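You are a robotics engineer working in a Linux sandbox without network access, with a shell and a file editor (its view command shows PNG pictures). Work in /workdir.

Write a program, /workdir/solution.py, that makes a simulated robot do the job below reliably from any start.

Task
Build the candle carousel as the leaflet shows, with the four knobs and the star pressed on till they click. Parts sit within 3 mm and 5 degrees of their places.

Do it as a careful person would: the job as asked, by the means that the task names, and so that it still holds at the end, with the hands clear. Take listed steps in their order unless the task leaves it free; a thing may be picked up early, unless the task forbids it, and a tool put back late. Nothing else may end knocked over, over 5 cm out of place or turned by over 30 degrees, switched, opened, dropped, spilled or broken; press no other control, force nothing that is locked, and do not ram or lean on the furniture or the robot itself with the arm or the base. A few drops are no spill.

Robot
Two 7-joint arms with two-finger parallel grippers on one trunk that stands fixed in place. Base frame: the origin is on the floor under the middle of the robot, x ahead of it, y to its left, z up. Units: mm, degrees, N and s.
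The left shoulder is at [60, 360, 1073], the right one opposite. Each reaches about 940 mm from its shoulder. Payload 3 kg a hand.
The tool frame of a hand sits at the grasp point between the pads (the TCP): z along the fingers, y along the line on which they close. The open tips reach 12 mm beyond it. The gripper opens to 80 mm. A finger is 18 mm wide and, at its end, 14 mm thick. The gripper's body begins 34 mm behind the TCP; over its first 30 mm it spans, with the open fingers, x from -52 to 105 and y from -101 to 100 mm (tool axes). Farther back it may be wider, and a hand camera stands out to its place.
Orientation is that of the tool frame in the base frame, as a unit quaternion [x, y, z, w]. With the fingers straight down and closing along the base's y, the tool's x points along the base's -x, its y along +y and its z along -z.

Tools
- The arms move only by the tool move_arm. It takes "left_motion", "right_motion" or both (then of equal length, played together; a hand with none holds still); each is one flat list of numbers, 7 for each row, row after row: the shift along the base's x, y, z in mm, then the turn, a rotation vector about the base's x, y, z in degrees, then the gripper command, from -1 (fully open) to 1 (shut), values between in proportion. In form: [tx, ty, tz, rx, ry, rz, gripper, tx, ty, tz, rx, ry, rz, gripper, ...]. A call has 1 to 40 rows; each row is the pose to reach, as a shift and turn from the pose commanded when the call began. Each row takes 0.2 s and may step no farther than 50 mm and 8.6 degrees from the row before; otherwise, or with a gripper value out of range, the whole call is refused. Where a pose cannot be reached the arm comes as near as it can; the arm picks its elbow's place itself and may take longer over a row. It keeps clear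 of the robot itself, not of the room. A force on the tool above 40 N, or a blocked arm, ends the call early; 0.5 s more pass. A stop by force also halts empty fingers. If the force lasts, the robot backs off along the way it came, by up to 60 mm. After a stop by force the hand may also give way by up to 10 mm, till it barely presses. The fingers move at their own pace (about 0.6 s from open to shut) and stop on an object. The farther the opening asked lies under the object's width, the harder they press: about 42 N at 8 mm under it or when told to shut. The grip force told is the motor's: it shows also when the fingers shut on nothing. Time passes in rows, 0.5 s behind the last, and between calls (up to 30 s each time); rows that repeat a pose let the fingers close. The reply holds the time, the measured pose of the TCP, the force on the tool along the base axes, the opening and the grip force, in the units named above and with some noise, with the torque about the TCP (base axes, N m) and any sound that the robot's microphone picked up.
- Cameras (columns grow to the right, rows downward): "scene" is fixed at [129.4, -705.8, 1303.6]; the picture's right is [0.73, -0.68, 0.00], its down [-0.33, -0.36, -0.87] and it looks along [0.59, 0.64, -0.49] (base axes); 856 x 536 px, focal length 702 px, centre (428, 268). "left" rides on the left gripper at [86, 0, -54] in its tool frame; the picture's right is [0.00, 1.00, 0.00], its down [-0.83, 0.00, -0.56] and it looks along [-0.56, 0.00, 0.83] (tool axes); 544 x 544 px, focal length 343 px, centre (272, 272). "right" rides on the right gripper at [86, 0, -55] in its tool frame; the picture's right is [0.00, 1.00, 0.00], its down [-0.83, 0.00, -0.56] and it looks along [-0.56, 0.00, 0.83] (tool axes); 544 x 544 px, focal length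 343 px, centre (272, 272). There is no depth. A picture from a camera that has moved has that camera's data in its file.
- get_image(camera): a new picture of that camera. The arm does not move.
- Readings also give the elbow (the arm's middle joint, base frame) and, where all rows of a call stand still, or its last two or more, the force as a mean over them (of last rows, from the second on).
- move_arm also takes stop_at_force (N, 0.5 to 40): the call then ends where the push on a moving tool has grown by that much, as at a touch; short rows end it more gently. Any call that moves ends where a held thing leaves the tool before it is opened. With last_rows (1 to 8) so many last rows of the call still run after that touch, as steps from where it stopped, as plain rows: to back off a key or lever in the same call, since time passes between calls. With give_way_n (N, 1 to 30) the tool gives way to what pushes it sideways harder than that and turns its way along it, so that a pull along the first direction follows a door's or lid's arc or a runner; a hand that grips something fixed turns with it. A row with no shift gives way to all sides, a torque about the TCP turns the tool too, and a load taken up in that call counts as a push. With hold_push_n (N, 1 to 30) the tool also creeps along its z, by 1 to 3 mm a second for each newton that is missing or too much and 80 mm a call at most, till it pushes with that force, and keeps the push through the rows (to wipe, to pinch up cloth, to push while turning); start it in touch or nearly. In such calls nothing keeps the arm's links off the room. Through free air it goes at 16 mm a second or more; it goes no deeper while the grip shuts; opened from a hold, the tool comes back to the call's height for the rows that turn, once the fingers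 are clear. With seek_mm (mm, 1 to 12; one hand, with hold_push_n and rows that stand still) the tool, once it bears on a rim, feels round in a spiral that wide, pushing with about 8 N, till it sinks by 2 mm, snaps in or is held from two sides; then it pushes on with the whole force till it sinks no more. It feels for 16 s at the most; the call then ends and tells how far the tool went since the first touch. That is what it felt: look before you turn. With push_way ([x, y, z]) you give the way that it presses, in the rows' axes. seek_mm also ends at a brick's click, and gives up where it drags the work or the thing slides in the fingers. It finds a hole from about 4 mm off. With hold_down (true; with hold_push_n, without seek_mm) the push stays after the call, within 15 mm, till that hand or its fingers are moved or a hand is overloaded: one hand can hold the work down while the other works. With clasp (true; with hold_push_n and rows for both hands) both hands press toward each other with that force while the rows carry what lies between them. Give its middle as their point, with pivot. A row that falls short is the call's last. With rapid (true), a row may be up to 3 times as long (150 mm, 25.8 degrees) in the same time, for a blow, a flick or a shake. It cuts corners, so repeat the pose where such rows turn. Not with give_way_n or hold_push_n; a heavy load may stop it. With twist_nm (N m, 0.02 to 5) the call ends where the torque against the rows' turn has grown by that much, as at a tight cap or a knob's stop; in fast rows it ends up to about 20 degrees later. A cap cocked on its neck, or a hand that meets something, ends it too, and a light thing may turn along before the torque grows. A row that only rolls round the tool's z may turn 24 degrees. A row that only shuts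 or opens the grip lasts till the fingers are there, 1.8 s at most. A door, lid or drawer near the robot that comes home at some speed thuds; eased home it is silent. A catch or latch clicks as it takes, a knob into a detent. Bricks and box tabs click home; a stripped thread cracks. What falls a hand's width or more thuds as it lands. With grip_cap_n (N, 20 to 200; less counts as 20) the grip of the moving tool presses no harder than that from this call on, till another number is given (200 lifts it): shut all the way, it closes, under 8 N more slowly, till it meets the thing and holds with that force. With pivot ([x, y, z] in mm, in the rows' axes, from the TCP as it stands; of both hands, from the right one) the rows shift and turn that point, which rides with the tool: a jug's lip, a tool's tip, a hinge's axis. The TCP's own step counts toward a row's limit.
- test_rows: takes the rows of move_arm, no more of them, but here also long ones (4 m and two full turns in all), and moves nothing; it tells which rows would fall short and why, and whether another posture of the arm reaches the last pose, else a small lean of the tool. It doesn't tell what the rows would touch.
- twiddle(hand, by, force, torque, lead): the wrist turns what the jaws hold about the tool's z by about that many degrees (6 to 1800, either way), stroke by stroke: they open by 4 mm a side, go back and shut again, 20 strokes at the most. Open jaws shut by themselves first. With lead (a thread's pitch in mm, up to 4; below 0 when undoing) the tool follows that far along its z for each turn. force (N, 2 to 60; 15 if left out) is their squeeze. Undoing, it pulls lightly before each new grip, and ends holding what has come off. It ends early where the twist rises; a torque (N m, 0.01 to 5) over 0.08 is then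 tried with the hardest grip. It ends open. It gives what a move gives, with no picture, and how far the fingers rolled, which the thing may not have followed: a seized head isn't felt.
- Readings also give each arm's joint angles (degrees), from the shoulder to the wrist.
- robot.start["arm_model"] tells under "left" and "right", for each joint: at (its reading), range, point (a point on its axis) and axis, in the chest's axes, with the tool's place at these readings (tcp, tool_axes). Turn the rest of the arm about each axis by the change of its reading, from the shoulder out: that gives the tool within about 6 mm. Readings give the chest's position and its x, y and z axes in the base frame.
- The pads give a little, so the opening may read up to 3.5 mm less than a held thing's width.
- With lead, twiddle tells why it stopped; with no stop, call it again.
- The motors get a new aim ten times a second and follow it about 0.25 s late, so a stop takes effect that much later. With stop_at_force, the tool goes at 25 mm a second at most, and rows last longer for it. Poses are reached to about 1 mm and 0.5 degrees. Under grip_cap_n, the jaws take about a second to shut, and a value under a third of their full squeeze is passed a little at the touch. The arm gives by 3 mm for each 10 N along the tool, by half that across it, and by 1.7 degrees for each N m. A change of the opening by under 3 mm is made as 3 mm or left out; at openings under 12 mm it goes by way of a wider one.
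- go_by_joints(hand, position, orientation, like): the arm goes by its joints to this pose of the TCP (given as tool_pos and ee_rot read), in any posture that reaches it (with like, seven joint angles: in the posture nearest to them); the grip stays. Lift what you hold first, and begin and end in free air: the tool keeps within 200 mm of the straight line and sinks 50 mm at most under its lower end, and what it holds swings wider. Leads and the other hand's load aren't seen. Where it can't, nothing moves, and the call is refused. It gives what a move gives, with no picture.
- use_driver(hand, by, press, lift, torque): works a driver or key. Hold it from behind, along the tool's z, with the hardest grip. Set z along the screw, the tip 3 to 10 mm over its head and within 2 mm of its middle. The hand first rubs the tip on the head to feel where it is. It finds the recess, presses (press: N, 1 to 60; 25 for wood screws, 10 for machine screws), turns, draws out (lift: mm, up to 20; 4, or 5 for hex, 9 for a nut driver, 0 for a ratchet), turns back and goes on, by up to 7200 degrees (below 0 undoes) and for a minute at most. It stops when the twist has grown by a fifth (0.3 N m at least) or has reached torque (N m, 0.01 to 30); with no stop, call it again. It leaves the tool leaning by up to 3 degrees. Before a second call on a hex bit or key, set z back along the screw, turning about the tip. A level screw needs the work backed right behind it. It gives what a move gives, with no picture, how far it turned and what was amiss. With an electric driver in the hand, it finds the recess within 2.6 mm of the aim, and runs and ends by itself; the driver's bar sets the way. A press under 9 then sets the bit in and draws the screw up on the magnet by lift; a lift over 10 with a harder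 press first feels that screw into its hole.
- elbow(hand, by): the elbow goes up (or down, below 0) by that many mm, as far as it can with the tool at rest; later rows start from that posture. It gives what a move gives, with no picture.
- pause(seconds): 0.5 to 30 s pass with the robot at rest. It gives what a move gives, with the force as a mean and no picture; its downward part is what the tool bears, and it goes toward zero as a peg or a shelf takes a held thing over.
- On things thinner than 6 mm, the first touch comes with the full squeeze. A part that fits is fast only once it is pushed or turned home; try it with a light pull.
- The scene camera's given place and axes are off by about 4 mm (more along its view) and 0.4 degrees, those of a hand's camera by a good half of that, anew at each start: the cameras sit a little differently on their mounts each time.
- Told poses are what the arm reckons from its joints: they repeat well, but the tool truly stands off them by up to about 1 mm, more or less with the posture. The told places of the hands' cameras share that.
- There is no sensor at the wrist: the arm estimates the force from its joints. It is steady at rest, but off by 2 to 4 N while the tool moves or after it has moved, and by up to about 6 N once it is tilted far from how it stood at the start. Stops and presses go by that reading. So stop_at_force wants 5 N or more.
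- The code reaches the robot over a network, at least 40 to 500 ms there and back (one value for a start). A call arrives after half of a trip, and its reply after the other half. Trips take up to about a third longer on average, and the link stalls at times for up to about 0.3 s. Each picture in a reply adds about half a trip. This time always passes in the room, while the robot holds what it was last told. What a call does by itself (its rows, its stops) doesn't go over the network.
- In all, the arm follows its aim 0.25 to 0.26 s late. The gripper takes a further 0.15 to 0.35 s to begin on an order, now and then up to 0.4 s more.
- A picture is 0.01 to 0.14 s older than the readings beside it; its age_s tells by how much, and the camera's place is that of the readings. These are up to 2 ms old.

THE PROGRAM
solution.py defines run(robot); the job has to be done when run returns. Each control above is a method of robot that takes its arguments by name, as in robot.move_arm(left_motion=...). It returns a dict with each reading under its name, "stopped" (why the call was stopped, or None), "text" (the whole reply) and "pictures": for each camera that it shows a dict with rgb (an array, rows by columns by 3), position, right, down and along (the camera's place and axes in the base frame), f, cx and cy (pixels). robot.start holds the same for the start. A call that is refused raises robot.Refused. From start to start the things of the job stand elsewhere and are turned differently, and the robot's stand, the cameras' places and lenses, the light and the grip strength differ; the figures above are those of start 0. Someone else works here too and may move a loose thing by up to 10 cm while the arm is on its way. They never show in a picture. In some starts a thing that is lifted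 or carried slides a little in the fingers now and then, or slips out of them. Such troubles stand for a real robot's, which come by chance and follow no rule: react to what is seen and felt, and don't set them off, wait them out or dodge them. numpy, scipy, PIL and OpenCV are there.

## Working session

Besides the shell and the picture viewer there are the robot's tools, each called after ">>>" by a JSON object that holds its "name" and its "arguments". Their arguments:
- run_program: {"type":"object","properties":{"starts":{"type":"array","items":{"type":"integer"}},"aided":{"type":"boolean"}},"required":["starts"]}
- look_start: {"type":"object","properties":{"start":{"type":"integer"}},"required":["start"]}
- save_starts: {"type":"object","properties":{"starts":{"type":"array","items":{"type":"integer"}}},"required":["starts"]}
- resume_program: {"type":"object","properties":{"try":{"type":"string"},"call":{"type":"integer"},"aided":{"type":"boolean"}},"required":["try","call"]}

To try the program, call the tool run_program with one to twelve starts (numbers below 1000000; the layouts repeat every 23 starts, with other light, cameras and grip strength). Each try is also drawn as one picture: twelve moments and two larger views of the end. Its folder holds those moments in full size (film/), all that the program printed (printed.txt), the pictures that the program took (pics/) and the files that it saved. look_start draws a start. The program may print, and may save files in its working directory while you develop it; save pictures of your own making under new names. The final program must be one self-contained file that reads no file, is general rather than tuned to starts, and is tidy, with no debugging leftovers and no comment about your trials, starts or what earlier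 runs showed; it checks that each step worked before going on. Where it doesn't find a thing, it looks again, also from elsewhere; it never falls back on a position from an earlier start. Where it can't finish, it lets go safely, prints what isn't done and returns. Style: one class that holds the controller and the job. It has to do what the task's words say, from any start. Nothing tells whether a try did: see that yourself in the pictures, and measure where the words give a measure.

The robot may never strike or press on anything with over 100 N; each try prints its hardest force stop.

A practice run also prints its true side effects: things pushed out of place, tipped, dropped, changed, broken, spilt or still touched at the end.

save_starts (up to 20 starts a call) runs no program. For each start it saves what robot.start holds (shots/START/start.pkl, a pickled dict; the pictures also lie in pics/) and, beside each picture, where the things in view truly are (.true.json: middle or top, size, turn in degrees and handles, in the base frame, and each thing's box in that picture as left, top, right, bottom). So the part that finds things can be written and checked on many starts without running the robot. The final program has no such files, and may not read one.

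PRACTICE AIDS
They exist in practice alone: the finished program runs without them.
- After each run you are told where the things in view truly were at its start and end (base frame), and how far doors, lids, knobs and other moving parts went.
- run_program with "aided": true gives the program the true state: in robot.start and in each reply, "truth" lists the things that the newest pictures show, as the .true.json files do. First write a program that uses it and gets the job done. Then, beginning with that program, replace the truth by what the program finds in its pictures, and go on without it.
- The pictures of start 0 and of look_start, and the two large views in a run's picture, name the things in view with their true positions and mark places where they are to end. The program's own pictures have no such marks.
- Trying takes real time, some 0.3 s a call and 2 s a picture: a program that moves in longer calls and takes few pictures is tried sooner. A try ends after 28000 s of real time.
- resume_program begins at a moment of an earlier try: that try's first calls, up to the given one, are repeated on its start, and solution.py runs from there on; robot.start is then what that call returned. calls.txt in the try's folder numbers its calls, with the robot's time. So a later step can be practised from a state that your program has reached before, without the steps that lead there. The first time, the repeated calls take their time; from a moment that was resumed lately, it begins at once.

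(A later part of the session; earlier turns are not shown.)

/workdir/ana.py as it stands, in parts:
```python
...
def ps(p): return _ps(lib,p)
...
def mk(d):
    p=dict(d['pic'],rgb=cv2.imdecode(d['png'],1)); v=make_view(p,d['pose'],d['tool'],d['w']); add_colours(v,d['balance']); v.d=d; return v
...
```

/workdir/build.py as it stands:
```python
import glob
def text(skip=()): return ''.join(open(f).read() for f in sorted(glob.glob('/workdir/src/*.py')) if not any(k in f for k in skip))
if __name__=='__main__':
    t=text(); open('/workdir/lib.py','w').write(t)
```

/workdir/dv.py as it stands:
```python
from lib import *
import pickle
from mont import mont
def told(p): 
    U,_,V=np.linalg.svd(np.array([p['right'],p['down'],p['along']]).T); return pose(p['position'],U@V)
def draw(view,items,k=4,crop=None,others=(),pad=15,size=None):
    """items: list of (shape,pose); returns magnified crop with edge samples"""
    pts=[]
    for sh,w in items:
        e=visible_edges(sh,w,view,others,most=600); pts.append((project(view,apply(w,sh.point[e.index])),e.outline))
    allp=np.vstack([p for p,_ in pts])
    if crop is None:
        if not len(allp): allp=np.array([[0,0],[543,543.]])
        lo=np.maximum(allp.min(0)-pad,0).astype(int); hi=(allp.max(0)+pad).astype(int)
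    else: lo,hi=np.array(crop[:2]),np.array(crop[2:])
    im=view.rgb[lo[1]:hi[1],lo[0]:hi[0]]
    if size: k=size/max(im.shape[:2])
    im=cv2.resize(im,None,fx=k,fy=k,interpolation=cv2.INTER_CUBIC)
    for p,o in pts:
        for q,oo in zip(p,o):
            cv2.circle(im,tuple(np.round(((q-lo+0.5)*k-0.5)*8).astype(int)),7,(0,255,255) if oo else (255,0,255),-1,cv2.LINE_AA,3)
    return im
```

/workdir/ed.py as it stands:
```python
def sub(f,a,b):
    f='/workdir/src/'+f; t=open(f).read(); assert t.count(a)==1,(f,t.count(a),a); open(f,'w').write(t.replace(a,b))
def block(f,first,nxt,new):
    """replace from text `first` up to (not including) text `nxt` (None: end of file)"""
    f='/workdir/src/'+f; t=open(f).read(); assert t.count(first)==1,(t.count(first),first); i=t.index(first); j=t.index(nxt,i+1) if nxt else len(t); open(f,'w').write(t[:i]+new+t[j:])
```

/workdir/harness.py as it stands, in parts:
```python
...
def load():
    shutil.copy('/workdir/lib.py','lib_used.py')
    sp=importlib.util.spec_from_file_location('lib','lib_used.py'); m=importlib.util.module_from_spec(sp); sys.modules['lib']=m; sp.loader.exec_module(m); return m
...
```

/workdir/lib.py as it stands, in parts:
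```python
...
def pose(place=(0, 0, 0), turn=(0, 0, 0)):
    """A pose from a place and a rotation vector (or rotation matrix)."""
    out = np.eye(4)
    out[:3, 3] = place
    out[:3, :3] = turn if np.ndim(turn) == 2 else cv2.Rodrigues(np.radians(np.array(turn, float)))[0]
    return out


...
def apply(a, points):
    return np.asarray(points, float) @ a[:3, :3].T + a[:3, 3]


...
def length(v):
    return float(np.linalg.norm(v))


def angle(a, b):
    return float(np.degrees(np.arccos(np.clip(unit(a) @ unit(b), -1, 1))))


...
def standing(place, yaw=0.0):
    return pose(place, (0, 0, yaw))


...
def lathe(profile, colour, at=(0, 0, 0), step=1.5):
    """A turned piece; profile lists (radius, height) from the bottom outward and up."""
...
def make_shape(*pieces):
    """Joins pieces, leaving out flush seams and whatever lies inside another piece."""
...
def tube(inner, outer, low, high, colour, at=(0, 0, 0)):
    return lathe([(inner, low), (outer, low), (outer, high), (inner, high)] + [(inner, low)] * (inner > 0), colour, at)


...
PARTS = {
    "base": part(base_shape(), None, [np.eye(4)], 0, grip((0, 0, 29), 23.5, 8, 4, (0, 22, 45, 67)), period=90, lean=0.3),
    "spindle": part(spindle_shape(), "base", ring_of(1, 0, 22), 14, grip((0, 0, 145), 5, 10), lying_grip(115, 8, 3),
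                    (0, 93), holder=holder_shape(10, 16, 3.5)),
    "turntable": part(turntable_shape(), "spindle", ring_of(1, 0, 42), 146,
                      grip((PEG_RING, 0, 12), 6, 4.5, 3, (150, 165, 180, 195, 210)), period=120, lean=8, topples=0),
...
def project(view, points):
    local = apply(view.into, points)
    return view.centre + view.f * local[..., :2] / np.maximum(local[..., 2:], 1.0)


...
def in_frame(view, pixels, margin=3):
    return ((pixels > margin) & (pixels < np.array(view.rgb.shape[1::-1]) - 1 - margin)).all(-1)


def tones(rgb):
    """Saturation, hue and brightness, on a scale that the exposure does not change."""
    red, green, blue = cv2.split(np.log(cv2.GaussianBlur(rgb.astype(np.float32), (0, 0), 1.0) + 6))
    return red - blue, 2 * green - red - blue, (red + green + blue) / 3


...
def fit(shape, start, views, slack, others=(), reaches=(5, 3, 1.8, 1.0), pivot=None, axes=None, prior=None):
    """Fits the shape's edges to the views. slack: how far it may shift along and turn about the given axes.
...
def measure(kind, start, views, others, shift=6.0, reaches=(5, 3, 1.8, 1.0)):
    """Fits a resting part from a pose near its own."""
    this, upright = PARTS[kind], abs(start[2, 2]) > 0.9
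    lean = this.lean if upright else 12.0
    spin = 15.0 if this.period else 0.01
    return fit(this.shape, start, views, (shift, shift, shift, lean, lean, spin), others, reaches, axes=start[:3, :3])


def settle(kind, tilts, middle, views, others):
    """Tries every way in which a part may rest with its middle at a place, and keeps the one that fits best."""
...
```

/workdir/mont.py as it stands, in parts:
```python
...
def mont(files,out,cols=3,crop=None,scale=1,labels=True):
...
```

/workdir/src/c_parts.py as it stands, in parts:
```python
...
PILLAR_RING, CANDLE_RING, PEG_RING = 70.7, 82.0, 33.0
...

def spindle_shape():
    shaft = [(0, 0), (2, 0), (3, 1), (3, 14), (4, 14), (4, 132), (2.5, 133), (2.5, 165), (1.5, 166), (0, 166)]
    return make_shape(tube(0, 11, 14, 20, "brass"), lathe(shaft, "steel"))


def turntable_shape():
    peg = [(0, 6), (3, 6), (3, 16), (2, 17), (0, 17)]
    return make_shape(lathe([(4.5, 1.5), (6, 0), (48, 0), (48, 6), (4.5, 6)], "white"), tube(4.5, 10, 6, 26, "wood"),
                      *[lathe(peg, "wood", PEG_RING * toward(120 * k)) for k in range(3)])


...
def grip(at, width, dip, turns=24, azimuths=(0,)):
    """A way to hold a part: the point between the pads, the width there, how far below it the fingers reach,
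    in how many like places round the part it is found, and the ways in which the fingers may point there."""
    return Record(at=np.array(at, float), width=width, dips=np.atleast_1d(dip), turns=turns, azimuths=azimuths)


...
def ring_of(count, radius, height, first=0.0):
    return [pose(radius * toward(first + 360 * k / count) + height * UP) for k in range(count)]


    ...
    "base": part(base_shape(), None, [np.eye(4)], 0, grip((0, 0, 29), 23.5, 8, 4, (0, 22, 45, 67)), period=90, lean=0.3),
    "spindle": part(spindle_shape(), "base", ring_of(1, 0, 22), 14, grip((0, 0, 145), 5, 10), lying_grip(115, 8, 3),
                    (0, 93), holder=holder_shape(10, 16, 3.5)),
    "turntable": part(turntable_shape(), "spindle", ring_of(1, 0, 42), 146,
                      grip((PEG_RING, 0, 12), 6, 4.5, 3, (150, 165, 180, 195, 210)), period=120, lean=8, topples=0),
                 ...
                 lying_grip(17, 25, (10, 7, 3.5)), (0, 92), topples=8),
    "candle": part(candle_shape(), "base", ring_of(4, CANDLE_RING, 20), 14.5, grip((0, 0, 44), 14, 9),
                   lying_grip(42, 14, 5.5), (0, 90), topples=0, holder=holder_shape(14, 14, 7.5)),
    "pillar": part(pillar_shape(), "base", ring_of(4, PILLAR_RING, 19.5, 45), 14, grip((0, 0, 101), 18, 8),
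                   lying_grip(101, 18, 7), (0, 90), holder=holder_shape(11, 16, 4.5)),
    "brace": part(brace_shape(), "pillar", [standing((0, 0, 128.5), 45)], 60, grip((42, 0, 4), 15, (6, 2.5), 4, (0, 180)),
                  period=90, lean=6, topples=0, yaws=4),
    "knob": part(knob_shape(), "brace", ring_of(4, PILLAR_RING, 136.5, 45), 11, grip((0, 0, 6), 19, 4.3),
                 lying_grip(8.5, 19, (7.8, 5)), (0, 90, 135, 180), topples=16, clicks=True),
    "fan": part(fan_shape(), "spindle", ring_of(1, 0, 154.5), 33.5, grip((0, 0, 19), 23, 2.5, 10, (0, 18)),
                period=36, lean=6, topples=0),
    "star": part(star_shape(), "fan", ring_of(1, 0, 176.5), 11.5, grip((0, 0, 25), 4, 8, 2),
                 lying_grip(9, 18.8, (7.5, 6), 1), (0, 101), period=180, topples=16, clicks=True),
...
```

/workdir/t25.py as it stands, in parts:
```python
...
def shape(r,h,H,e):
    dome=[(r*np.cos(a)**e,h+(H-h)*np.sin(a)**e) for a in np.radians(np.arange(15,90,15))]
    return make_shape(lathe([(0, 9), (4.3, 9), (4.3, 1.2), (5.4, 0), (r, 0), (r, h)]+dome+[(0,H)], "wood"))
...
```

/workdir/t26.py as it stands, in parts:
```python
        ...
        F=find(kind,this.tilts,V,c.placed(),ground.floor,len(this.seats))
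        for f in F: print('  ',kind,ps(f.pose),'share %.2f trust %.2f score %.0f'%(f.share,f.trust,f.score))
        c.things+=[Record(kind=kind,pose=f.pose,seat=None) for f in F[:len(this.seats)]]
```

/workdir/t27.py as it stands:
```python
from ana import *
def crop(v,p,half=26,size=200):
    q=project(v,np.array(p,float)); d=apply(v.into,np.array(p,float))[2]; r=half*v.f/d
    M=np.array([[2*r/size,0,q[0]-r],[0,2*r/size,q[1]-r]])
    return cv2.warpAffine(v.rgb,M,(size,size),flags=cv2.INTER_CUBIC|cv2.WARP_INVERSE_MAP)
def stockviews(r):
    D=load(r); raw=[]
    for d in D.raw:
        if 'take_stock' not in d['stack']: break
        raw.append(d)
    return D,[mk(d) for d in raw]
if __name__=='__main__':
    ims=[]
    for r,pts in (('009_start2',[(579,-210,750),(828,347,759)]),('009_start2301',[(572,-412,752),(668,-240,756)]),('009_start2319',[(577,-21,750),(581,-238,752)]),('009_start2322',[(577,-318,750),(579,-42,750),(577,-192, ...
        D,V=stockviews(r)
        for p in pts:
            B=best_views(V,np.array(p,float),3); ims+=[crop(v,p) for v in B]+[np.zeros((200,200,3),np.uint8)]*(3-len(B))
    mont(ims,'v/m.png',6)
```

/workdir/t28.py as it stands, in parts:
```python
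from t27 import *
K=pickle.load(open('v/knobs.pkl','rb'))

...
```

View /workdir/v/m.png

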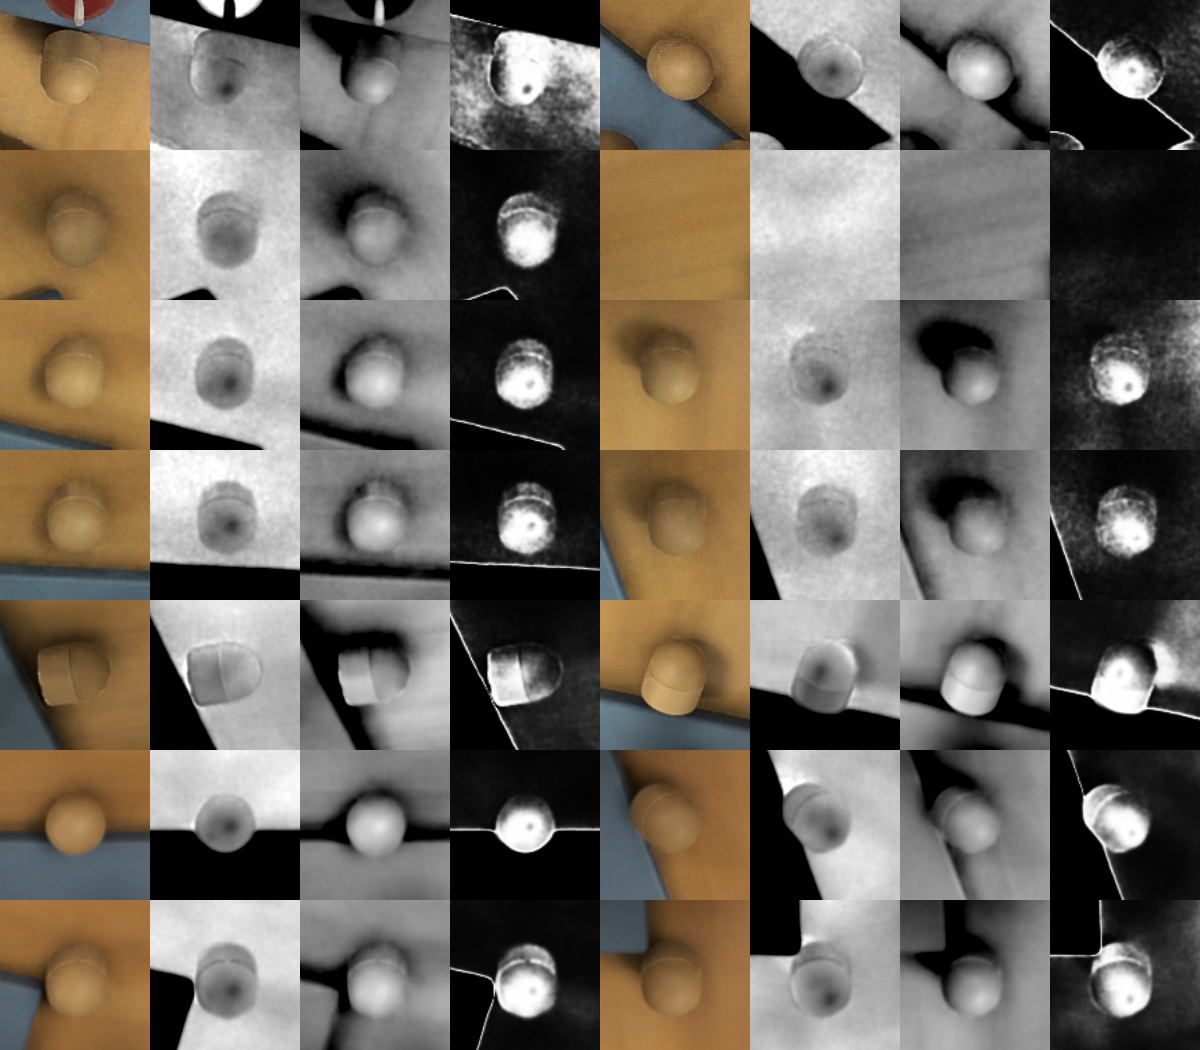

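```bash
cd /workdir && cat > t29.py <<'E'
from t27 import *
K=pickle.load(open('v/knobs.pkl','rb'))
def kshape(step=0.35):
    dome = [((9.6-step) * np.cos(a), 10.3 + 10.6 * np.sin(a)) for a in np.radians(np.arange(0, 90, 15))]
    return make_shape(lathe([(0, 9), (4.3, 9), (4.3, 1.2), (5.4, 0), (9.6, 0), *([(9.6,10.3)] if step else []), *dome, (0, 20.9)], "wood"))
mode=sys.argv[1]
PARTS['knob'].shape=sh=kshape(0.35 if 's' in mode else 0)
def boost(v):
    S,H,B=tones(v.rgb); b=v.d['balance']; S=(0.73+(S-b.table[0])*b.gain).astype(np.float32)
    f=4*np.clip(S,0.4,0.95)
    if 'a' in mode: v.contrast=np.dstack([v.contrast,f])
    if 'k' in mode: v.contrast=np.dstack([0.6*v.contrast[...,0],f])
    if 'w' in mode: v.colours[COLOURS.index('wood')]=1/(1+(((S-0.58)/0.17)**2+((0.25+(H-b.table[1])*b.gain-0.21)/0.14)**2)**2)
    return v
DD={}; ims=[]
for n,(r,vs,p,s) in enumerate(K):
    if n in (8,14): continue
    D=DD.get(r) or load(r); DD[r]=D; c=apply(p,PARTS['knob'].shape.middle)
    V=[boost(mk(D.raw[j])) for j in vs]
    c=apply(measure('knob',standing(c)@pose(-sh.middle),V,[],reaches=(8,5,3)).pose,sh.middle)
    R=[settle('knob',(t,),c,V,[]) for t in (0,28,90,152,180)]
    o=np.argsort([-x.score for x in R]); b=R[o[0]]
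    alt=[x for x in R if angle(x.pose[:3,2],b.pose[:3,2])>40]
    print(n,ps(b.pose),'share %.2f'%b.share,'score %.0f vs %.0f'%(b.score,max(x.score for x in alt)),' '.join('%.0f:%.0f'%(angle(x.pose[:3,2],UP),x.score) for x in R))
    if n in(6,7,10,11,13,15,17,19,20): ims+=[draw(v,[(sh,b.pose)],size=200,pad=8) for v in V]
mont(ims,'v/m_%s.png'%mode,6)
E
(python t29.py x > v/o1.txt; python t29.py sa > v/o3.txt) & (python t29.py skw > v/o2.txt; python t29.py saw > v/o4.txt); wait; for i in 1 3 4 2; do echo == $i; cat v/o$i.txt; done
```

```text
== 1
0 (620.2 -119.4 747.9 | t1.1 az-134 yaw-0.0) share 0.72 score 141 vs 44 1:141 1:133 71:44 131:8 178:-71
1 (663.0 -346.5 747.6 | t2.1 az-165 yaw-0.0) share 0.70 score 128 vs 43 2:128 2:124 77:24 163:9 179:43
2 (561.1 -215.0 759.4 | t179.4 az-8 yaw102.6) share 0.54 score 141 vs 50 4:50 1:50 87:15 179:141 172:-45
3 (628.0 -85.3 747.0 | t2.0 az-86 yaw0.0) share 0.64 score 111 vs 29 0:105 2:111 78:29 124:8 178:18
4 (678.9 -84.1 747.5 | t1.1 az109 yaw103.5) share 0.65 score 121 vs 24 1:108 1:121 107:24 129:-3 173:-54
5 (640.1 -171.0 747.6 | t1.1 az167 yaw-153.9) share 0.75 score 149 vs 51 1:149 1:149 77:51 129:15 178:-80
6 (755.9 -107.9 747.5 | t0.3 az124 yaw-0.0) share 0.64 score 100 vs 37 0:100 1:94 79:37 157:-24 177:-36
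7 (665.8 -74.4 747.6 | t0.6 az-107 yaw-0.0) share 0.72 score 140 vs 50 1:140 2:134 77:50 125:9 175:-104
9 (625.8 -241.3 747.9 | t0.3 az-41 yaw154.2) share 0.66 score 115 vs 24 1:115 0:115 82:24 151:2 175:-53
10 (577.7 -414.5 744.1 | t28.5 az180 yaw-100.0) share 0.59 score 88 vs 28 6:39 29:88 65:26 151:28 176:-69
11 (670.1 -223.0 743.9 | t26.7 az87 yaw158.7) share 0.51 score 67 vs 9 8:24 27:67 89:9 148:-23 172:-54
12 (715.8 -235.6 747.8 | t2.4 az57 yaw154.1) share 0.51 score 68 vs 27 1:65 2:68 89:27 131:-17 178:-66
13 (659.2 -160.4 748.1 | t1.0 az-51 yaw0.0) share 0.52 score 75 vs 27 1:75 3:75 49:27 143:-13 169:-72
15 (578.6 -41.7 740.1 | t2.5 az-146 yaw-0.0) share 0.30 score 0 vs -29 2:0 2:-2 58:-29 127:-68 178:-105
16 (576.5 -191.1 748.4 | t7.3 az179 yaw-1.8) share 0.18 score -41 vs -43 4:-43 7:-41 113:-48 131:-43 176:-130
17 (666.4 -21.7 748.5 | t87.8 az91 yaw-179.3) share 0.48 score 62 vs 13 7:8 20:13 88:62 129:-24 176:-78
18 (645.4 -282.3 747.2 | t1.7 az-61 yaw102.4) share 0.57 score 87 vs 0 2:79 2:87 81:0 125:-16 175:-108
19 (578.0 -239.2 743.4 | t29.9 az171 yaw-101.9) share 0.45 score 46 vs -17 5:-2 30:46 39:35 150:-17 175:-85
20 (577.8 -21.2 739.1 | t1.4 az-107 yaw-0.0) share 0.36 score 19 vs -9 1:19 1:18 57:-9 126:-50 176:-112
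== 3
0 (620.8 -118.4 748.4 | t9.5 az-124 yaw-2.1) share 0.62 score 139 vs 100 5:131 9:139 89:70 166:100 168:80
1 (663.7 -345.8 748.3 | t8.8 az-145 yaw-100.7) share 0.65 score 149 vs 143 7:137 9:149 87:15 170:143 177:78
2 (561.2 -214.7 749.0 | t2.2 az-119 yaw0.0) share 0.53 score 104 vs 33 0:97 2:104 87:33 145:7 170:-16
3 (629.3 -85.4 747.0 | t7.5 az168 yaw-103.5) share 0.50 score 87 vs 26 3:78 7:87 90:4 124:12 168:26
4 (679.5 -84.2 747.5 | t3.4 az128 yaw103.6) share 0.47 score 73 vs 31 3:67 3:73 67:31 131:4 173:-30
5 (641.1 -170.3 747.8 | t8.1 az-142 yaw-2.4) share 0.64 score 151 vs 62 3:125 8:151 58:52 127:45 162:62
6 (755.8 -108.0 747.1 | t1.1 az-19 yaw154.4) share 0.57 score 113 vs 56 1:106 1:113 88:56 156:54 168:23
7 (666.5 -74.8 748.3 | t5.9 az149 yaw0.1) share 0.56 score 116 vs 37 6:116 9:113 92:37 123:28 166:-14
9 (626.6 -240.3 748.3 | t6.8 az-137 yaw-51.2) share 0.66 score 153 vs 85 4:149 7:153 89:85 149:66 179:39
10 (576.8 -414.6 744.4 | t26.9 az179 yaw-58.8) share 0.51 score 95 vs 60 11:52 27:95 96:36 151:60 176:-16
11 (670.2 -222.1 743.5 | t23.0 az89 yaw-158.6) share 0.47 score 71 vs 35 9:38 23:71 92:18 127:35 174:-50
12 (716.3 -234.3 748.0 | t2.5 az-109 yaw-0.0) share 0.56 score 118 vs 83 2:118 2:118 88:83 140:47 175:37
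13 (660.3 -160.7 748.8 | t5.3 az161 yaw-153.2) share 0.51 score 90 vs 59 3:75 5:90 92:59 137:24 163:32
15 (583.7 -39.7 742.7 | t33.7 az-157 yaw-55.5) share 0.40 score 43 vs -13 4:29 34:43 88:-27 141:-13 178:-45
16 (581.8 -191.6 742.0 | t31.8 az178 yaw-99.9) share 0.36 score 26 vs -25 5:22 32:26 91:-26 145:-25 176:-58
17 (666.4 -21.6 748.4 | t87.1 az91 yaw-179.0) share 0.51 score 91 vs 25 6:25 23:25 87:91 140:14 179:-62
18 (644.7 -282.8 759.9 | t171.4 az10 yaw102.7) share 0.52 score 150 vs 126 5:108 8:126 87:23 171:150 173:60
19 (577.0 -238.6 742.9 | t26.6 az178 yaw-100.6) share 0.47 score 75 vs 30 8:18 27:75 83:30 150:21 174:-62
20 (579.9 -15.9 742.6 | t37.3 az-113 yaw-7.0) share 0.43 score 62 vs -4 4:52 37:62 67:11 138:-4 175:-48
== 4
0 (620.7 -118.6 748.5 | t7.7 az-123 yaw-1.6) share 0.67 score 163 vs 103 4:159 8:163 89:85 165:103 167:87
1 (662.3 -347.8 760.0 | t169.0 az69 yaw155.3) share 0.57 score 181 vs 175 6:163 9:175 77:56 169:181 177:115
2 (561.3 -214.8 749.0 | t2.2 az-128 yaw-0.2) share 0.61 score 138 vs 77 1:127 2:138 86:77 144:18 171:-6
3 (628.8 -85.4 746.9 | t4.8 az166 yaw-103.4) share 0.65 score 149 vs 51 2:145 5:149 92:51 124:49 175:-14
4 (678.9 -84.0 747.0 | t0.2 az87 yaw103.6) share 0.61 score 137 vs 67 3:129 0:137 66:67 131:39 176:-1
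5 (641.1 -170.3 747.7 | t7.3 az-140 yaw-2.1) share 0.67 score 166 vs 69 1:157 7:166 58:65 123:64 162:69
6 (756.1 -107.9 747.3 | t1.9 az-147 yaw-103.0) share 0.66 score 152 vs 77 1:143 2:152 101:40 148:77 170:47
7 (666.3 -75.0 748.6 | t7.2 az136 yaw-104.0) share 0.65 score 156 vs 60 2:152 7:156 93:59 122:60 170:-12
9 (626.1 -240.2 748.2 | t4.8 az-109 yaw49.9) share 0.71 score 177 vs 95 4:169 5:177 90:95 150:53 176:57
10 (577.2 -414.7 744.4 | t28.8 az178 yaw-100.4) share 0.68 score 171 vs 87 21:147 29:171 95:87 141:82 174:47
11 (670.2 -222.3 743.7 | t23.4 az89 yaw-158.6) share 0.58 score 115 vs 58 11:85 23:115 93:54 140:58 175:-4
12 (716.4 -234.3 748.1 | t3.2 az-123 yaw-101.5) share 0.67 score 168 vs 118 2:164 3:168 91:118 142:88 175:72
13 (658.9 -160.5 748.4 | t0.5 az52 yaw-0.0) share 0.53 score 99 vs 70 1:99 5:93 93:70 132:52 167:21
15 (578.6 -41.4 740.7 | t4.2 az-130 yaw-0.1) share 0.58 score 121 vs 59 4:121 9:117 89:44 141:59 178:22
16 (576.4 -191.1 740.5 | t4.2 az-132 yaw-0.1) share 0.57 score 118 vs 71 4:118 1:114 91:71 146:54 175:29
17 (666.5 -21.6 748.4 | t86.8 az91 yaw-178.9) share 0.64 score 147 vs 74 8:74 22:68 87:147 140:39 174:-19
18 (644.5 -282.9 760.1 | t171.0 az12 yaw102.8) share 0.54 score 165 vs 133 5:120 7:133 44:74 171:165 173:65
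19 (577.5 -238.3 743.2 | t29.9 az-178 yaw-99.4) share 0.61 score 135 vs 39 11:70 30:135 96:28 152:39 173:-2
20 (577.7 -21.3 739.4 | t0.2 az4 yaw154.5) share 0.62 score 143 vs 84 1:137 0:143 89:84 139:51 173:5
== 2
0 (620.7 -118.5 748.1 | t7.1 az-125 yaw-1.7) share 0.56 score 112 vs 87 4:92 7:112 44:75 164:87 168:60
1 (662.3 -347.8 760.3 | t169.8 az64 yaw155.1) share 0.50 score 134 vs 117 6:97 8:117 77:16 170:134 176:91
2 (561.3 -214.8 748.9 | t2.0 az-131 yaw-0.1) share 0.59 score 127 vs 69 0:119 2:127 86:69 145:19 170:-11
3 (629.1 -85.2 746.8 | t5.6 az172 yaw-103.2) share 0.64 score 146 vs 33 3:145 6:146 93:33 124:29 174:-35
4 (679.5 -84.2 747.2 | t3.8 az149 yaw-154.6) share 0.56 score 114 vs 63 3:108 4:114 69:63 130:23 179:-28
5 (641.1 -170.2 747.8 | t7.6 az-140 yaw-2.3) share 0.52 score 99 vs 60 3:66 8:99 57:60 127:42 160:57
6 (754.7 -105.1 746.4 | t19.2 az-59 yaw3.6) share 0.57 score 101 vs 61 2:71 19:101 88:45 152:61 171:13
7 (666.8 -74.8 748.1 | t7.4 az139 yaw-103.9) share 0.56 score 118 vs 42 6:100 7:118 76:20 122:42 166:1
9 (626.7 -240.4 748.2 | t5.7 az-148 yaw-101.4) share 0.65 score 154 vs 61 4:143 6:154 89:61 155:34 175:20
10 (576.8 -414.7 744.4 | t26.8 az178 yaw-100.5) share 0.68 score 173 vs 124 22:157 27:173 95:72 152:124 174:28
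11 (670.1 -222.1 743.6 | t24.6 az88 yaw-158.9) share 0.56 score 109 vs 42 13:88 25:109 92:41 141:42 175:-16
12 (716.3 -234.3 748.2 | t2.6 az-126 yaw-101.6) share 0.62 score 146 vs 95 2:145 3:146 92:95 142:63 176:49
13 (667.3 -158.7 761.0 | t132.3 az-168 yaw-63.8) share 0.39 score 41 vs 35 4:23 5:30 94:35 132:41 168:-1
15 (579.1 -40.9 740.9 | t9.5 az-133 yaw-51.0) share 0.56 score 110 vs 53 5:109 9:110 90:20 139:53 177:1
16 (576.0 -191.5 740.5 | t0.3 az-24 yaw154.4) share 0.56 score 111 vs 50 5:106 0:111 91:50 146:41 175:18
17 (666.5 -21.5 748.3 | t86.6 az91 yaw-178.7) share 0.61 score 132 vs 64 8:64 22:60 87:132 139:48 176:-20
18 (644.3 -283.1 760.4 | t170.8 az22 yaw103.2) share 0.48 score 123 vs 71 4:59 6:71 89:29 171:123 172:26
19 (577.1 -238.4 743.1 | t27.7 az-179 yaw-99.9) share 0.61 score 134 vs 29 13:75 28:134 97:17 152:29 173:-18
20 (577.6 -21.2 739.5 | t0.8 az-53 yaw102.2) share 0.60 score 136 vs 70 1:133 1:136 89:70 139:39 173:-9
```

```bash
cd /workdir && sed -i "s/f=4\*np.clip(S,0.4,0.95)/f=(2 if '2' in mode else 3.5)*S/" t29.py && (python t29.py w > v/o1.txt; python t29.py aw > v/o3.txt) & (sleep 1; cd /workdir; python t29.py aw2 > v/o2.txt; python t29.py kw > v/o4.txt); wait; cd /workdir; for i in 1 2 3 4; do echo == $i; cut -d' ' -f1-16 v/o$i.txt | sed 's/ yaw[^)]*//; s/ [0-9]*:.*//'; done
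```

```text
== 1
0 (620.2 -119.5 747.9 | t1.1 az-135) share 0.72 score 139 vs 49
1 (663.0 -346.5 747.6 | t2.2 az-164) share 0.71 score 133 vs 44
2 (561.2 -215.0 759.4 | t179.5 az-11) share 0.59 score 169 vs 79
3 (628.0 -85.3 747.0 | t1.6 az-85) share 0.74 score 143 vs 57
4 (678.9 -83.8 747.5 | t1.4 az-96) share 0.73 score 152 vs 51
5 (640.1 -170.8 747.6 | t1.3 az-145) share 0.75 score 153 vs 58
6 (755.9 -108.0 747.6 | t1.7 az116) share 0.67 score 106 vs 40
7 (665.8 -74.4 747.6 | t0.5 az-99) share 0.75 score 151 vs 64
9 (625.8 -241.2 747.9 | t0.9 az-100) share 0.72 score 134 vs 42
10 (577.7 -414.5 744.1 | t28.4 az180) share 0.70 score 123 vs 79
11 (670.1 -223.0 743.9 | t26.8 az87) share 0.61 score 97 vs 38
12 (715.8 -235.5 747.8 | t2.1 az50) share 0.61 score 99 vs 45
13 (659.1 -160.4 748.1 | t0.9 az-49) share 0.56 score 89 vs 22
15 (578.5 -41.9 740.1 | t1.8 az177) share 0.47 score 55 vs -8
16 (576.2 -191.3 740.1 | t2.1 az-153) share 0.44 score 44 vs 4
17 (666.4 -21.8 748.5 | t88.1 az91) share 0.60 score 102 vs 36
18 (645.5 -282.4 747.2 | t0.4 az-27) share 0.59 score 91 vs 7
19 (578.7 -239.4 743.8 | t34.7 az168) share 0.53 score 71 vs 43
20 (577.7 -21.3 739.1 | t0.3 az5) share 0.48 score 59 vs 8
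== 2
0 (620.1 -119.7 747.9 | t1.3 az101) share 0.68 score 127 vs 40
1 (663.1 -346.6 747.6 | t2.3 az167) share 0.69 score 125 vs 49
2 (561.1 -215.0 759.3 | t179.1 az18) share 0.63 score 194 vs 101
3 (627.9 -85.4 747.1 | t1.4 az-62) share 0.75 score 144 vs 66
4 (678.9 -84.2 747.3 | t1.2 az112) share 0.70 score 137 vs 57
5 (640.2 -170.8 747.7 | t1.7 az-142) share 0.73 score 146 vs 62
6 (756.0 -108.1 747.6 | t2.3 az120) share 0.66 score 102 vs 44
7 (665.8 -74.5 747.6 | t0.7 az-83) share 0.73 score 144 vs 53
9 (625.8 -241.2 747.9 | t1.1 az-99) share 0.70 score 131 vs 46
10 (577.8 -414.5 744.1 | t28.5 az179) share 0.72 score 127 vs 61
11 (669.8 -222.8 743.8 | t25.1 az82) share 0.58 score 87 vs 36
12 (716.1 -235.6 747.9 | t2.1 az104) share 0.61 score 100 vs 48
13 (658.7 -160.4 748.1 | t3.7 az-7) share 0.56 score 88 vs 26
15 (578.5 -41.8 740.2 | t1.3 az-161) share 0.59 score 91 vs 16
16 (576.1 -191.3 740.1 | t1.5 az-134) share 0.58 score 93 vs 24
17 (666.3 -21.9 748.7 | t88.6 az90) share 0.61 score 103 vs 38
18 (645.5 -282.2 747.2 | t2.2 az-71) share 0.53 score 75 vs 10
19 (578.0 -238.8 743.2 | t29.6 az175) share 0.54 score 74 vs 59
20 (577.8 -21.1 739.1 | t1.5 az-102) share 0.61 score 105 vs 29
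== 3
0 (620.1 -119.7 747.9 | t1.2 az107) share 0.67 score 123 vs 45
1 (663.1 -346.7 747.7 | t3.0 az169) share 0.66 score 116 vs 52
2 (561.1 -215.0 759.2 | t178.4 az30) share 0.67 score 220 vs 115
3 (627.9 -85.4 747.1 | t1.9 az-62) share 0.73 score 139 vs 56
4 (679.0 -84.0 747.1 | t1.1 az-121) share 0.68 score 131 vs 60
5 (640.2 -171.0 747.6 | t1.4 az176) share 0.73 score 143 vs 70
6 (756.0 -108.0 747.6 | t0.7 az124) share 0.65 score 102 vs 38
7 (665.8 -74.5 747.6 | t0.4 az-86) share 0.72 score 143 vs 59
9 (625.6 -241.3 748.0 | t1.6 az-23) share 0.71 score 131 vs 63
10 (577.8 -414.5 744.1 | t28.7 az179) share 0.70 score 124 vs 68
11 (670.0 -223.0 743.9 | t26.6 az85) share 0.58 score 87 vs 38
12 (715.9 -235.7 747.8 | t3.0 az56) share 0.62 score 104 vs 70
13 (658.8 -160.3 748.1 | t2.9 az-23) share 0.55 score 86 vs 28
15 (578.5 -41.8 740.2 | t1.8 az177) share 0.63 score 106 vs 36
16 (576.2 -191.3 740.2 | t1.5 az-128) share 0.62 score 105 vs 54
17 (665.7 -22.8 749.2 | t93.6 az85) share 0.52 score 75 vs 47
18 (645.6 -282.4 747.2 | t0.5 az-81) share 0.55 score 81 vs 17
19 (577.8 -238.9 743.0 | t27.2 az171) share 0.58 score 86 vs 77
20 (577.8 -21.1 739.1 | t1.4 az-108) share 0.67 score 124 vs 59
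== 4
0 (620.1 -119.7 747.9 | t1.3 az104) share 0.65 score 117 vs 33
1 (663.1 -346.6 747.7 | t3.0 az172) share 0.67 score 118 vs 43
2 (561.1 -215.0 759.2 | t178.0 az28) share 0.66 score 213 vs 113
3 (628.0 -85.2 747.0 | t2.8 az-87) share 0.72 score 138 vs 47
4 (679.0 -84.0 747.1 | t1.2 az-118) share 0.65 score 123 vs 43
5 (640.0 -170.9 747.6 | t0.5 az-85) share 0.73 score 142 vs 63
6 (756.0 -108.0 747.6 | t0.7 az124) share 0.64 score 101 vs 31
7 (665.8 -74.5 747.6 | t0.6 az-84) share 0.70 score 135 vs 50
9 (625.8 -241.3 748.0 | t0.3 az-60) share 0.68 score 124 vs 40
10 (577.8 -414.6 744.1 | t28.7 az179) share 0.69 score 119 vs 58
11 (670.0 -223.1 744.0 | t27.1 az85) share 0.55 score 79 vs 25
12 (715.9 -235.7 747.7 | t3.4 az56) share 0.60 score 98 vs 47
13 (658.8 -160.3 748.1 | t2.8 az-24) share 0.54 score 83 vs 14
15 (578.5 -41.5 740.3 | t2.6 az-130) share 0.61 score 99 vs 46
16 (576.2 -191.3 740.2 | t1.5 az-127) share 0.58 score 92 vs 40
17 (666.3 -21.9 748.7 | t88.6 az90) share 0.59 score 98 vs 38
18 (645.4 -282.2 747.3 | t2.5 az-70) share 0.53 score 75 vs 5
19 (577.8 -238.9 743.0 | t27.3 az171) share 0.58 score 86 vs 74
20 (577.8 -21.3 739.1 | t0.2 az-156) share 0.66 score 120 vs 43
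```

```bash
cd /workdir && grep -n "did not reach" runs/009_start2/log.txt | head -3; tail -22 runs/009_start2/log.txt | cut -c1-260; grep -n "did not reach" -B4 runs/009_start2308/log.txt | cut -c1-260 | head; sed -n 855,876p runs/009_start2/log.txt | cut -c1-220
```

```text
1116:!! take_stock: RuntimeError('the right arm did not reach its pose')
1133:!! take_stock: RuntimeError('the right arm did not reach its pose')
  #582 1549s r n10 d(149.5 -0.1 0.0) -> [718.0, -31.8, 989.9] F[0.9, 0.3, -1.7] w80.0 j[164, -76, -90, 70, -77, 94, 54]  
  #584 1578s r n22 d(-268.0 -418.2 60.1) -> [718.0, -31.7, 989.9] F[0.8, 0.3, -1.7] w80.0 j[164, -76, -90, 70, -77, 94, 54]  {'right hand out of reach, approached as far as the arm can': 'row 1 (row 1: joint 1 at its end (1 is at the shoulder); short by 4.0 mm
!! take_stock: RuntimeError('the right arm did not reach its pose')
> recover   [1995]
> take_stock   [1995]
  #585 1583s r n22 d(-268.0 -418.3 60.1) -> [450.4, -450.3, 1050.4] F[0.9, 0.0, -1.1] w80.0 j[73, -81, -63, 140, -64, 100, 38]  
  #586 1586s l n10 d(119.6 39.5 -59.9) -> [570.2, 489.8, 990.1] F[-1.5, 0.4, -3.0] w80.0 j[88, -78, -79, 122, -74, 93, 32]  
  #588 1588s l n10 d(149.8 0.2 -0.1) -> [719.8, 489.4, 989.8] F[0.0, 0.4, -0.9] w80.0 j[114, -77, -86, 89, -77, 94, 9]  
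  #590 1592s l n12 d(0.2 -199.4 0.2) -> [719.6, 290.2, 990.0] F[-0.9, 1.1, -0.8] w80.0 j[129, -74, -87, 92, -75, 92, 42]  
  #592 1594s l n10 d(-149.6 -0.2 0.0) -> [569.8, 290.8, 990.2] F[-1.1, 0.8, -0.9] w80.0 j[108, -76, -79, 125, -72, 92, 54]  
  #594 1597s l n12 d(0.2 -200.8 -0.2) -> [570.3, 89.2, 989.7] F[-1.8, 0.9, -0.7] w80.0 j[136, -71, -84, 112, -70, 88, 80]  
  #596 1600s l n10 d(149.7 0.8 0.3) -> [719.9, 90.7, 989.9] F[-2.7, 0.6, -1.0] w80.0 j[155, -72, -93, 78, -72, 91, 52]  
  #598 1605s l n21 d(-269.9 359.3 60.1) -> [449.8, 449.6, 1050.2] F[-1.2, 0.6, -0.1] w80.0 j[73, -81, -63, 140, -64, 100, 38]  
  #599 1608s r n10 d(119.7 20.2 -60.4) -> [569.5, -429.4, 989.9] F[0.0, -1.5, -1.0] w80.0 j[92, -77, -78, 125, -73, 92, 38]  
  #601 1611s r n11 d(150.5 -0.6 0.1) -> [720.6, -430.8, 989.7] F[-0.3, -0.8, -1.9] w80.0 j[117, -76, -86, 92, -76, 93, 15]  
  #603 1614s r n12 d(-0.6 200.8 0.3) -> [720.0, -230.2, 990.1] F[0.0, -1.2, -1.5] w80.0 j[136, -74, -88, 89, -74, 92, 46]  
  #605 1617s r n11 d(-150.0 0.2 -0.1) -> [570.0, -229.7, 990.0] F[0.8, 0.4, -1.2] w80.0 j[115, -74, -80, 123, -72, 90, 60]  
  #607 1620s r n12 d(0.0 199.7 0.0) -> [569.4, -29.5, 990.1] F[0.5, -1.0, -1.5] w80.0 j[146, -70, -87, 106, -70, 87, 82]  
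  #609 1622s r n11 d(150.6 -0.5 -0.1) -> [715.4, -30.0, 990.7] F[0.0, -0.5, -2.1] w80.0 j[164, -76, -91, 70, -76, 94, 55]  {'right hand out of reach, approached as far as the arm can': 'row 8 (row 8: joint 1 at its end (1 is at the shoulder); short by 5.0 mm a
!! take_stock: RuntimeError('the right arm did not reach its pose')
  #610 1624s l n6 d(0.1 0.2 -0.1) -> [450.0, 449.7, 1050.1] F[-2.0, 0.0, -0.8] w80.0 j[73, -81, -63, 140, -63, 100, 38]  
  #611 1629s r n22 d(-265.3 -419.8 59.5) -> [450.0, -450.2, 1049.4] F[0.5, -0.7, -2.5] w80.0 j[73, -82, -63, 140, -64, 100, 38]  
60-   = knob(671.0 -75.5 755.2 | t69.6 az164 yaw-105.5)
61-> inspect knob(966.6 -64.0 766.1 | t99.2 az-122 yaw-31.0)  [160]
62- > look_at [961.4 -72.3 764.5]  [160]
63-  #42 114s l n19 d(318.8 3.4 120.2) -> [726.8, -74.6, 852.3] F[1.2, -0.5, 0.7] w80.1 j[28, 78, 17, 25, -15, 81, -25]  {'left hand out of reach, approached as far as the arm can': 'row 5 (row 5: the arm is stretched; short by 13.0 mm and 3.0 degrees)'}
64:!! look_at: RuntimeError('the left arm did not reach its pose')
65:!! inspect: RuntimeError('the left arm did not reach its pose')
 > plan_for knob(836.3 357.5 763.6 | t120.3 az-169 yaw-69.8) .  [923]
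 < plan_for nomove
 > inspect knob(619.6 -119.1 763.5 | t174.6 az169 yaw0.0)  [926]
  > look_at [ 618.7 -119.   753.6]  [926]
  #288 715s r n17 d(10.3 -139.2 -111.1) -> [618.7, -118.9, 818.9] F[-0.2, -1.0, -0.6] w80.0 j[-21, 45, 46, 111, -46, 45, -38]  
    view 75 (618.6 -119.2 818.9 | t179.9 az-167 yaw-90.2)
  #290 718s r n15 d(-11.7 -6.8 -1.7) -> [607.3, -125.7, 817.6] F[1.4, -1.8, -0.2] w80.0 j[-13, 35, 33, 122, -45, 21, 24]  
    view 76 (607.2 -126.0 817.3 | t168.1 az29 yaw-149.9)
   = knob(624.0 -116.5 757.2 | t75.6 az-140 yaw-50.0)
 > plan_for knob(624.0 -116.5 757.2 | t75.6 az-140 yaw-50.0) .  [941]
 < plan_for move[2.1 arm0 seat1 open34 pick(611.4 -127.1 767.6 | t135.0 az40 yaw39.6) put(692.5 98.1 893.6 | t149.4 az-66 yaw114.9)]
 > pick knob(624.0 -116.5 757.2 | t75.6 az-140 yaw-50.0) move[2.1 arm0 seat1 open34 pick(611.4 -127.1 767.6 | t135.0 az40 yaw39.6) put(692.5 98.1 893.6 | t149.4 az-66 yaw114.9)]  [942]
  #292 724s r n20 d(-157.3 -324.3 232.4) -> [449.7, -449.5, 1049.8] F[0.9, 0.0, -1.0] w80.0 j[-55, -32, 40, 146, 23, 61, -31]  
  #293 728s l n19 d(110.1 -392.2 -129.8) -> [560.1, 58.4, 919.2] F[-0.8, 0.1, -4.5] w34.1 j[98, 35, -63, 125, 1, 32, -55]  
  #294 732s l n13 d(51.3 -185.5 -121.3) -> [610.5, -127.4, 798.2] F[-1.2, -0.1, -2.3] w34.1 j[80, 68, -43, 76, -7, 50, -78]  
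  #295 735s l n14 d(0.9 0.3 -30.6){'stop_at_force': 7.0} -> [611.5, -127.3, 768.0] F[-2.3, 0.4, -1.3] w34.1 j[78, 71, -42, 74, -7, 50, -76]  
  #296 737s l n3 d(0.0 0.0 0.0) -> [611.5, -127.3, 768.1] F[-2.8, -0.8, -1.1] w0.0 j[78, 71, -42, 74, -7, 50, -76]  
!! pick: RuntimeError('the fingers missed the knob')
!! advance: RuntimeError('the fingers missed the knob')
> recover   [955]
  #297 738s l n3 d(0.0 0.0 0.0) -> [611.5, -127.4, 768.1] F[-2.8, -0.6, -1.2] w12.1 j[78, 71, -42, 74, -7, 50, -76]  
> take_stock   [956]
```

```bash
cd /workdir && cat > t30.py <<'E'
"""tune spindle"""
from ana import *
from scipy.optimize import minimize
D=load('009_start2'); S=[]
for d in D.raw[:75]:
    sp=[(k,p,s) for k,p,s in d['things'] if k=='spindle']
    if not sp or 'take_stock' in d['stack']: continue
    v=mk(d); p=sp[0][1]; tip=apply(p,[0,0,135]); dist=length(v.pose[:3,3]-tip)
    if in_frame(v,project(v,tip),15) and dist<170 and not (d['held']): S.append((d['i'],v,p,sp[0][2],dist,[(PARTS[k].shape,q) for k,q,s in d['things'] if k!='spindle']))
print([(s[0],s[3],round(s[4])) for s in S])
def shape(a,b,r):
    shaft = [(0, 0), (2, 0), (3, 1), (3, 16), (4, 16), (4, a), (r, b), (r, 165), (r-1, 166), (0, 166)]
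    return make_shape(tube(0, 11, 16, 22, "brass"), lathe(shaft, "steel"))
ims=[]
for i,v,p,seat,dist,oth in S[:12]:
    q=p.copy(); q[2,3]=760 if seat is not None else 750
    sh=shape(132,132.5,2.5); r=fit(sh,q,[v],(1.5,1.5,0.01,.5,.5,.01),oth)
    c=project(v,apply(r.pose,[[0,0,125],[0,0,168]])); m=c.mean(0); h=max(abs(c[0]-c[1]).max()/2+12,25)
    if (m-h).min()<0: continue
    ims.append(draw(v,[(sh,r.pose)],crop=tuple(np.r_[m-h,m+h].astype(int)),size=300))
mont(ims,'v/m.png',4)
E
python t30.py
```

```text
[(16, None, 120), (17, None, 121), (19, 0, 136), (33, 0, 74), (34, 0, 149), (58, 0, 74), (62, 0, 158), (66, 0, 156), (74, 0, 154)]
```

View /workdir/v/m.png

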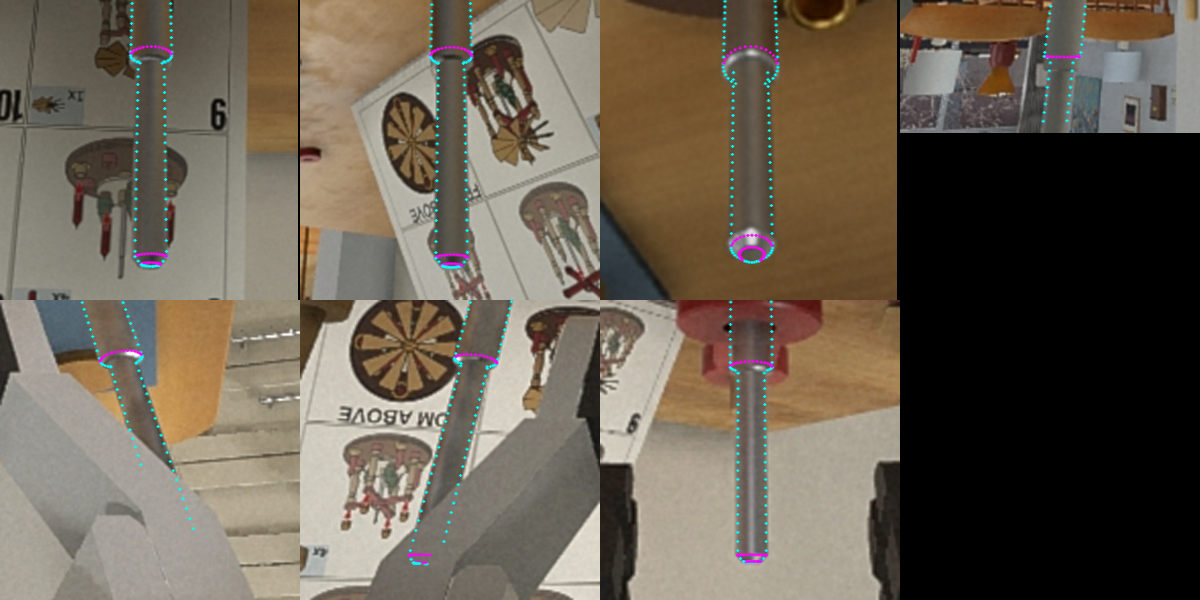

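```bash
cd /workdir && python - <<'E'
from ed import *
block('c_parts.py','def spindle_shape','def turntable_shape','''def spindle_shape():
    shaft = [(0, 0), (2, 0), (3, 1), (3, 16), (4, 16), (4, 131), (2.7, 132), (2.7, 164.5), (1.5, 166), (0, 166)]
    return make_shape(tube(0, 11, 16, 22, "brass"), lathe(shaft, "steel"))


''')
sub('c_parts.py','ring_of(1, 0, 22), 14, grip((0, 0, 145), 5, 10)','ring_of(1, 0, 20), 16, grip((0, 0, 145), 5.4, 10)')
sub('c_parts.py','ring_of(1, 0, 42), 146','ring_of(1, 0, 42), 144')
sub('c_parts.py','ring_of(4, CANDLE_RING, 20), 14.5','ring_of(4, CANDLE_RING, 21), 14')
sub('c_parts.py','ring_of(4, PILLAR_RING, 19.5, 45)','ring_of(4, PILLAR_RING, 20, 45)')
sub('c_parts.py','standing((0, 0, 128.5), 45)','standing((0, 0, 129), 45)')
sub('c_parts.py','ring_of(4, PILLAR_RING, 136.5, 45)','ring_of(4, PILLAR_RING, 137, 45)')
sub('c_parts.py','(0, 90, 135, 180)','(0, 28, 90, 152, 180)')
sub('c_parts.py','ring_of(1, 0, 154.5), 33.5','ring_of(1, 0, 152), 34')
sub('c_parts.py','ring_of(1, 0, 176.5), 11.5','ring_of(1, 0, 175), 11')
E
python build.py; cat > t31.py <<'E'
from ana import *
sh=PARTS['star'].shape; ims=[]; S=[]
for r in ('009_start2301','009_start2305','009_start2319','009_start2322'):
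    D=load(r); st=[p for k,p,s in D.stocks[0][0] if k=='star'][0]; c=apply(st,sh.middle)
    vs=[d['i'] for d in D.raw if 'inspect' in d['stack'] and length(apply(d['tool'],[0,0,65])[:2]-c[:2])<12]
    V=[mk(D.raw[i]) for i in vs]
    res=measure('star',st,V,[],reaches=(8,5,3,1.8,1)); r2=settle('star',(0,101),apply(res.pose,sh.middle),V,[])
    print(r,vs,ps(res.pose),round(res.share,2),ps(r2.pose),round(r2.share,2)); b=max(res,r2,key=lambda x:x.score)
    S.append((r,vs,b.pose))
    ims+=[draw(v,[(sh,b.pose)],size=300,pad=14) for v in V]
pickle.dump(S,open('v/stars.pkl','wb'))
mont(ims,'v/m.png',4)
E
python t31.py
```

```text
009_start2301 [20, 21] (647.2 125.1 757.1 | t100.8 az-177 yaw-88.8) 0.34 (647.2 125.1 757.2 | t101.0 az-177 yaw-88.8) 0.34
009_start2305 [20, 21] (732.3 196.6 756.7 | t99.6 az145 yaw-123.8) 0.4 (732.3 196.6 756.7 | t99.7 az145 yaw-123.8) 0.4
009_start2319 [20, 21] (694.7 365.8 752.4 | t90.5 az159 yaw-110.7) 0.22 (694.9 366.0 752.6 | t91.2 az160 yaw-110.3) 0.22
009_start2322 [20, 21] (736.8 382.4 762.2 | t109.0 az19 yaw113.1) 0.26 (740.0 377.2 756.1 | t100.5 az30 yaw120.9) 0.24
```

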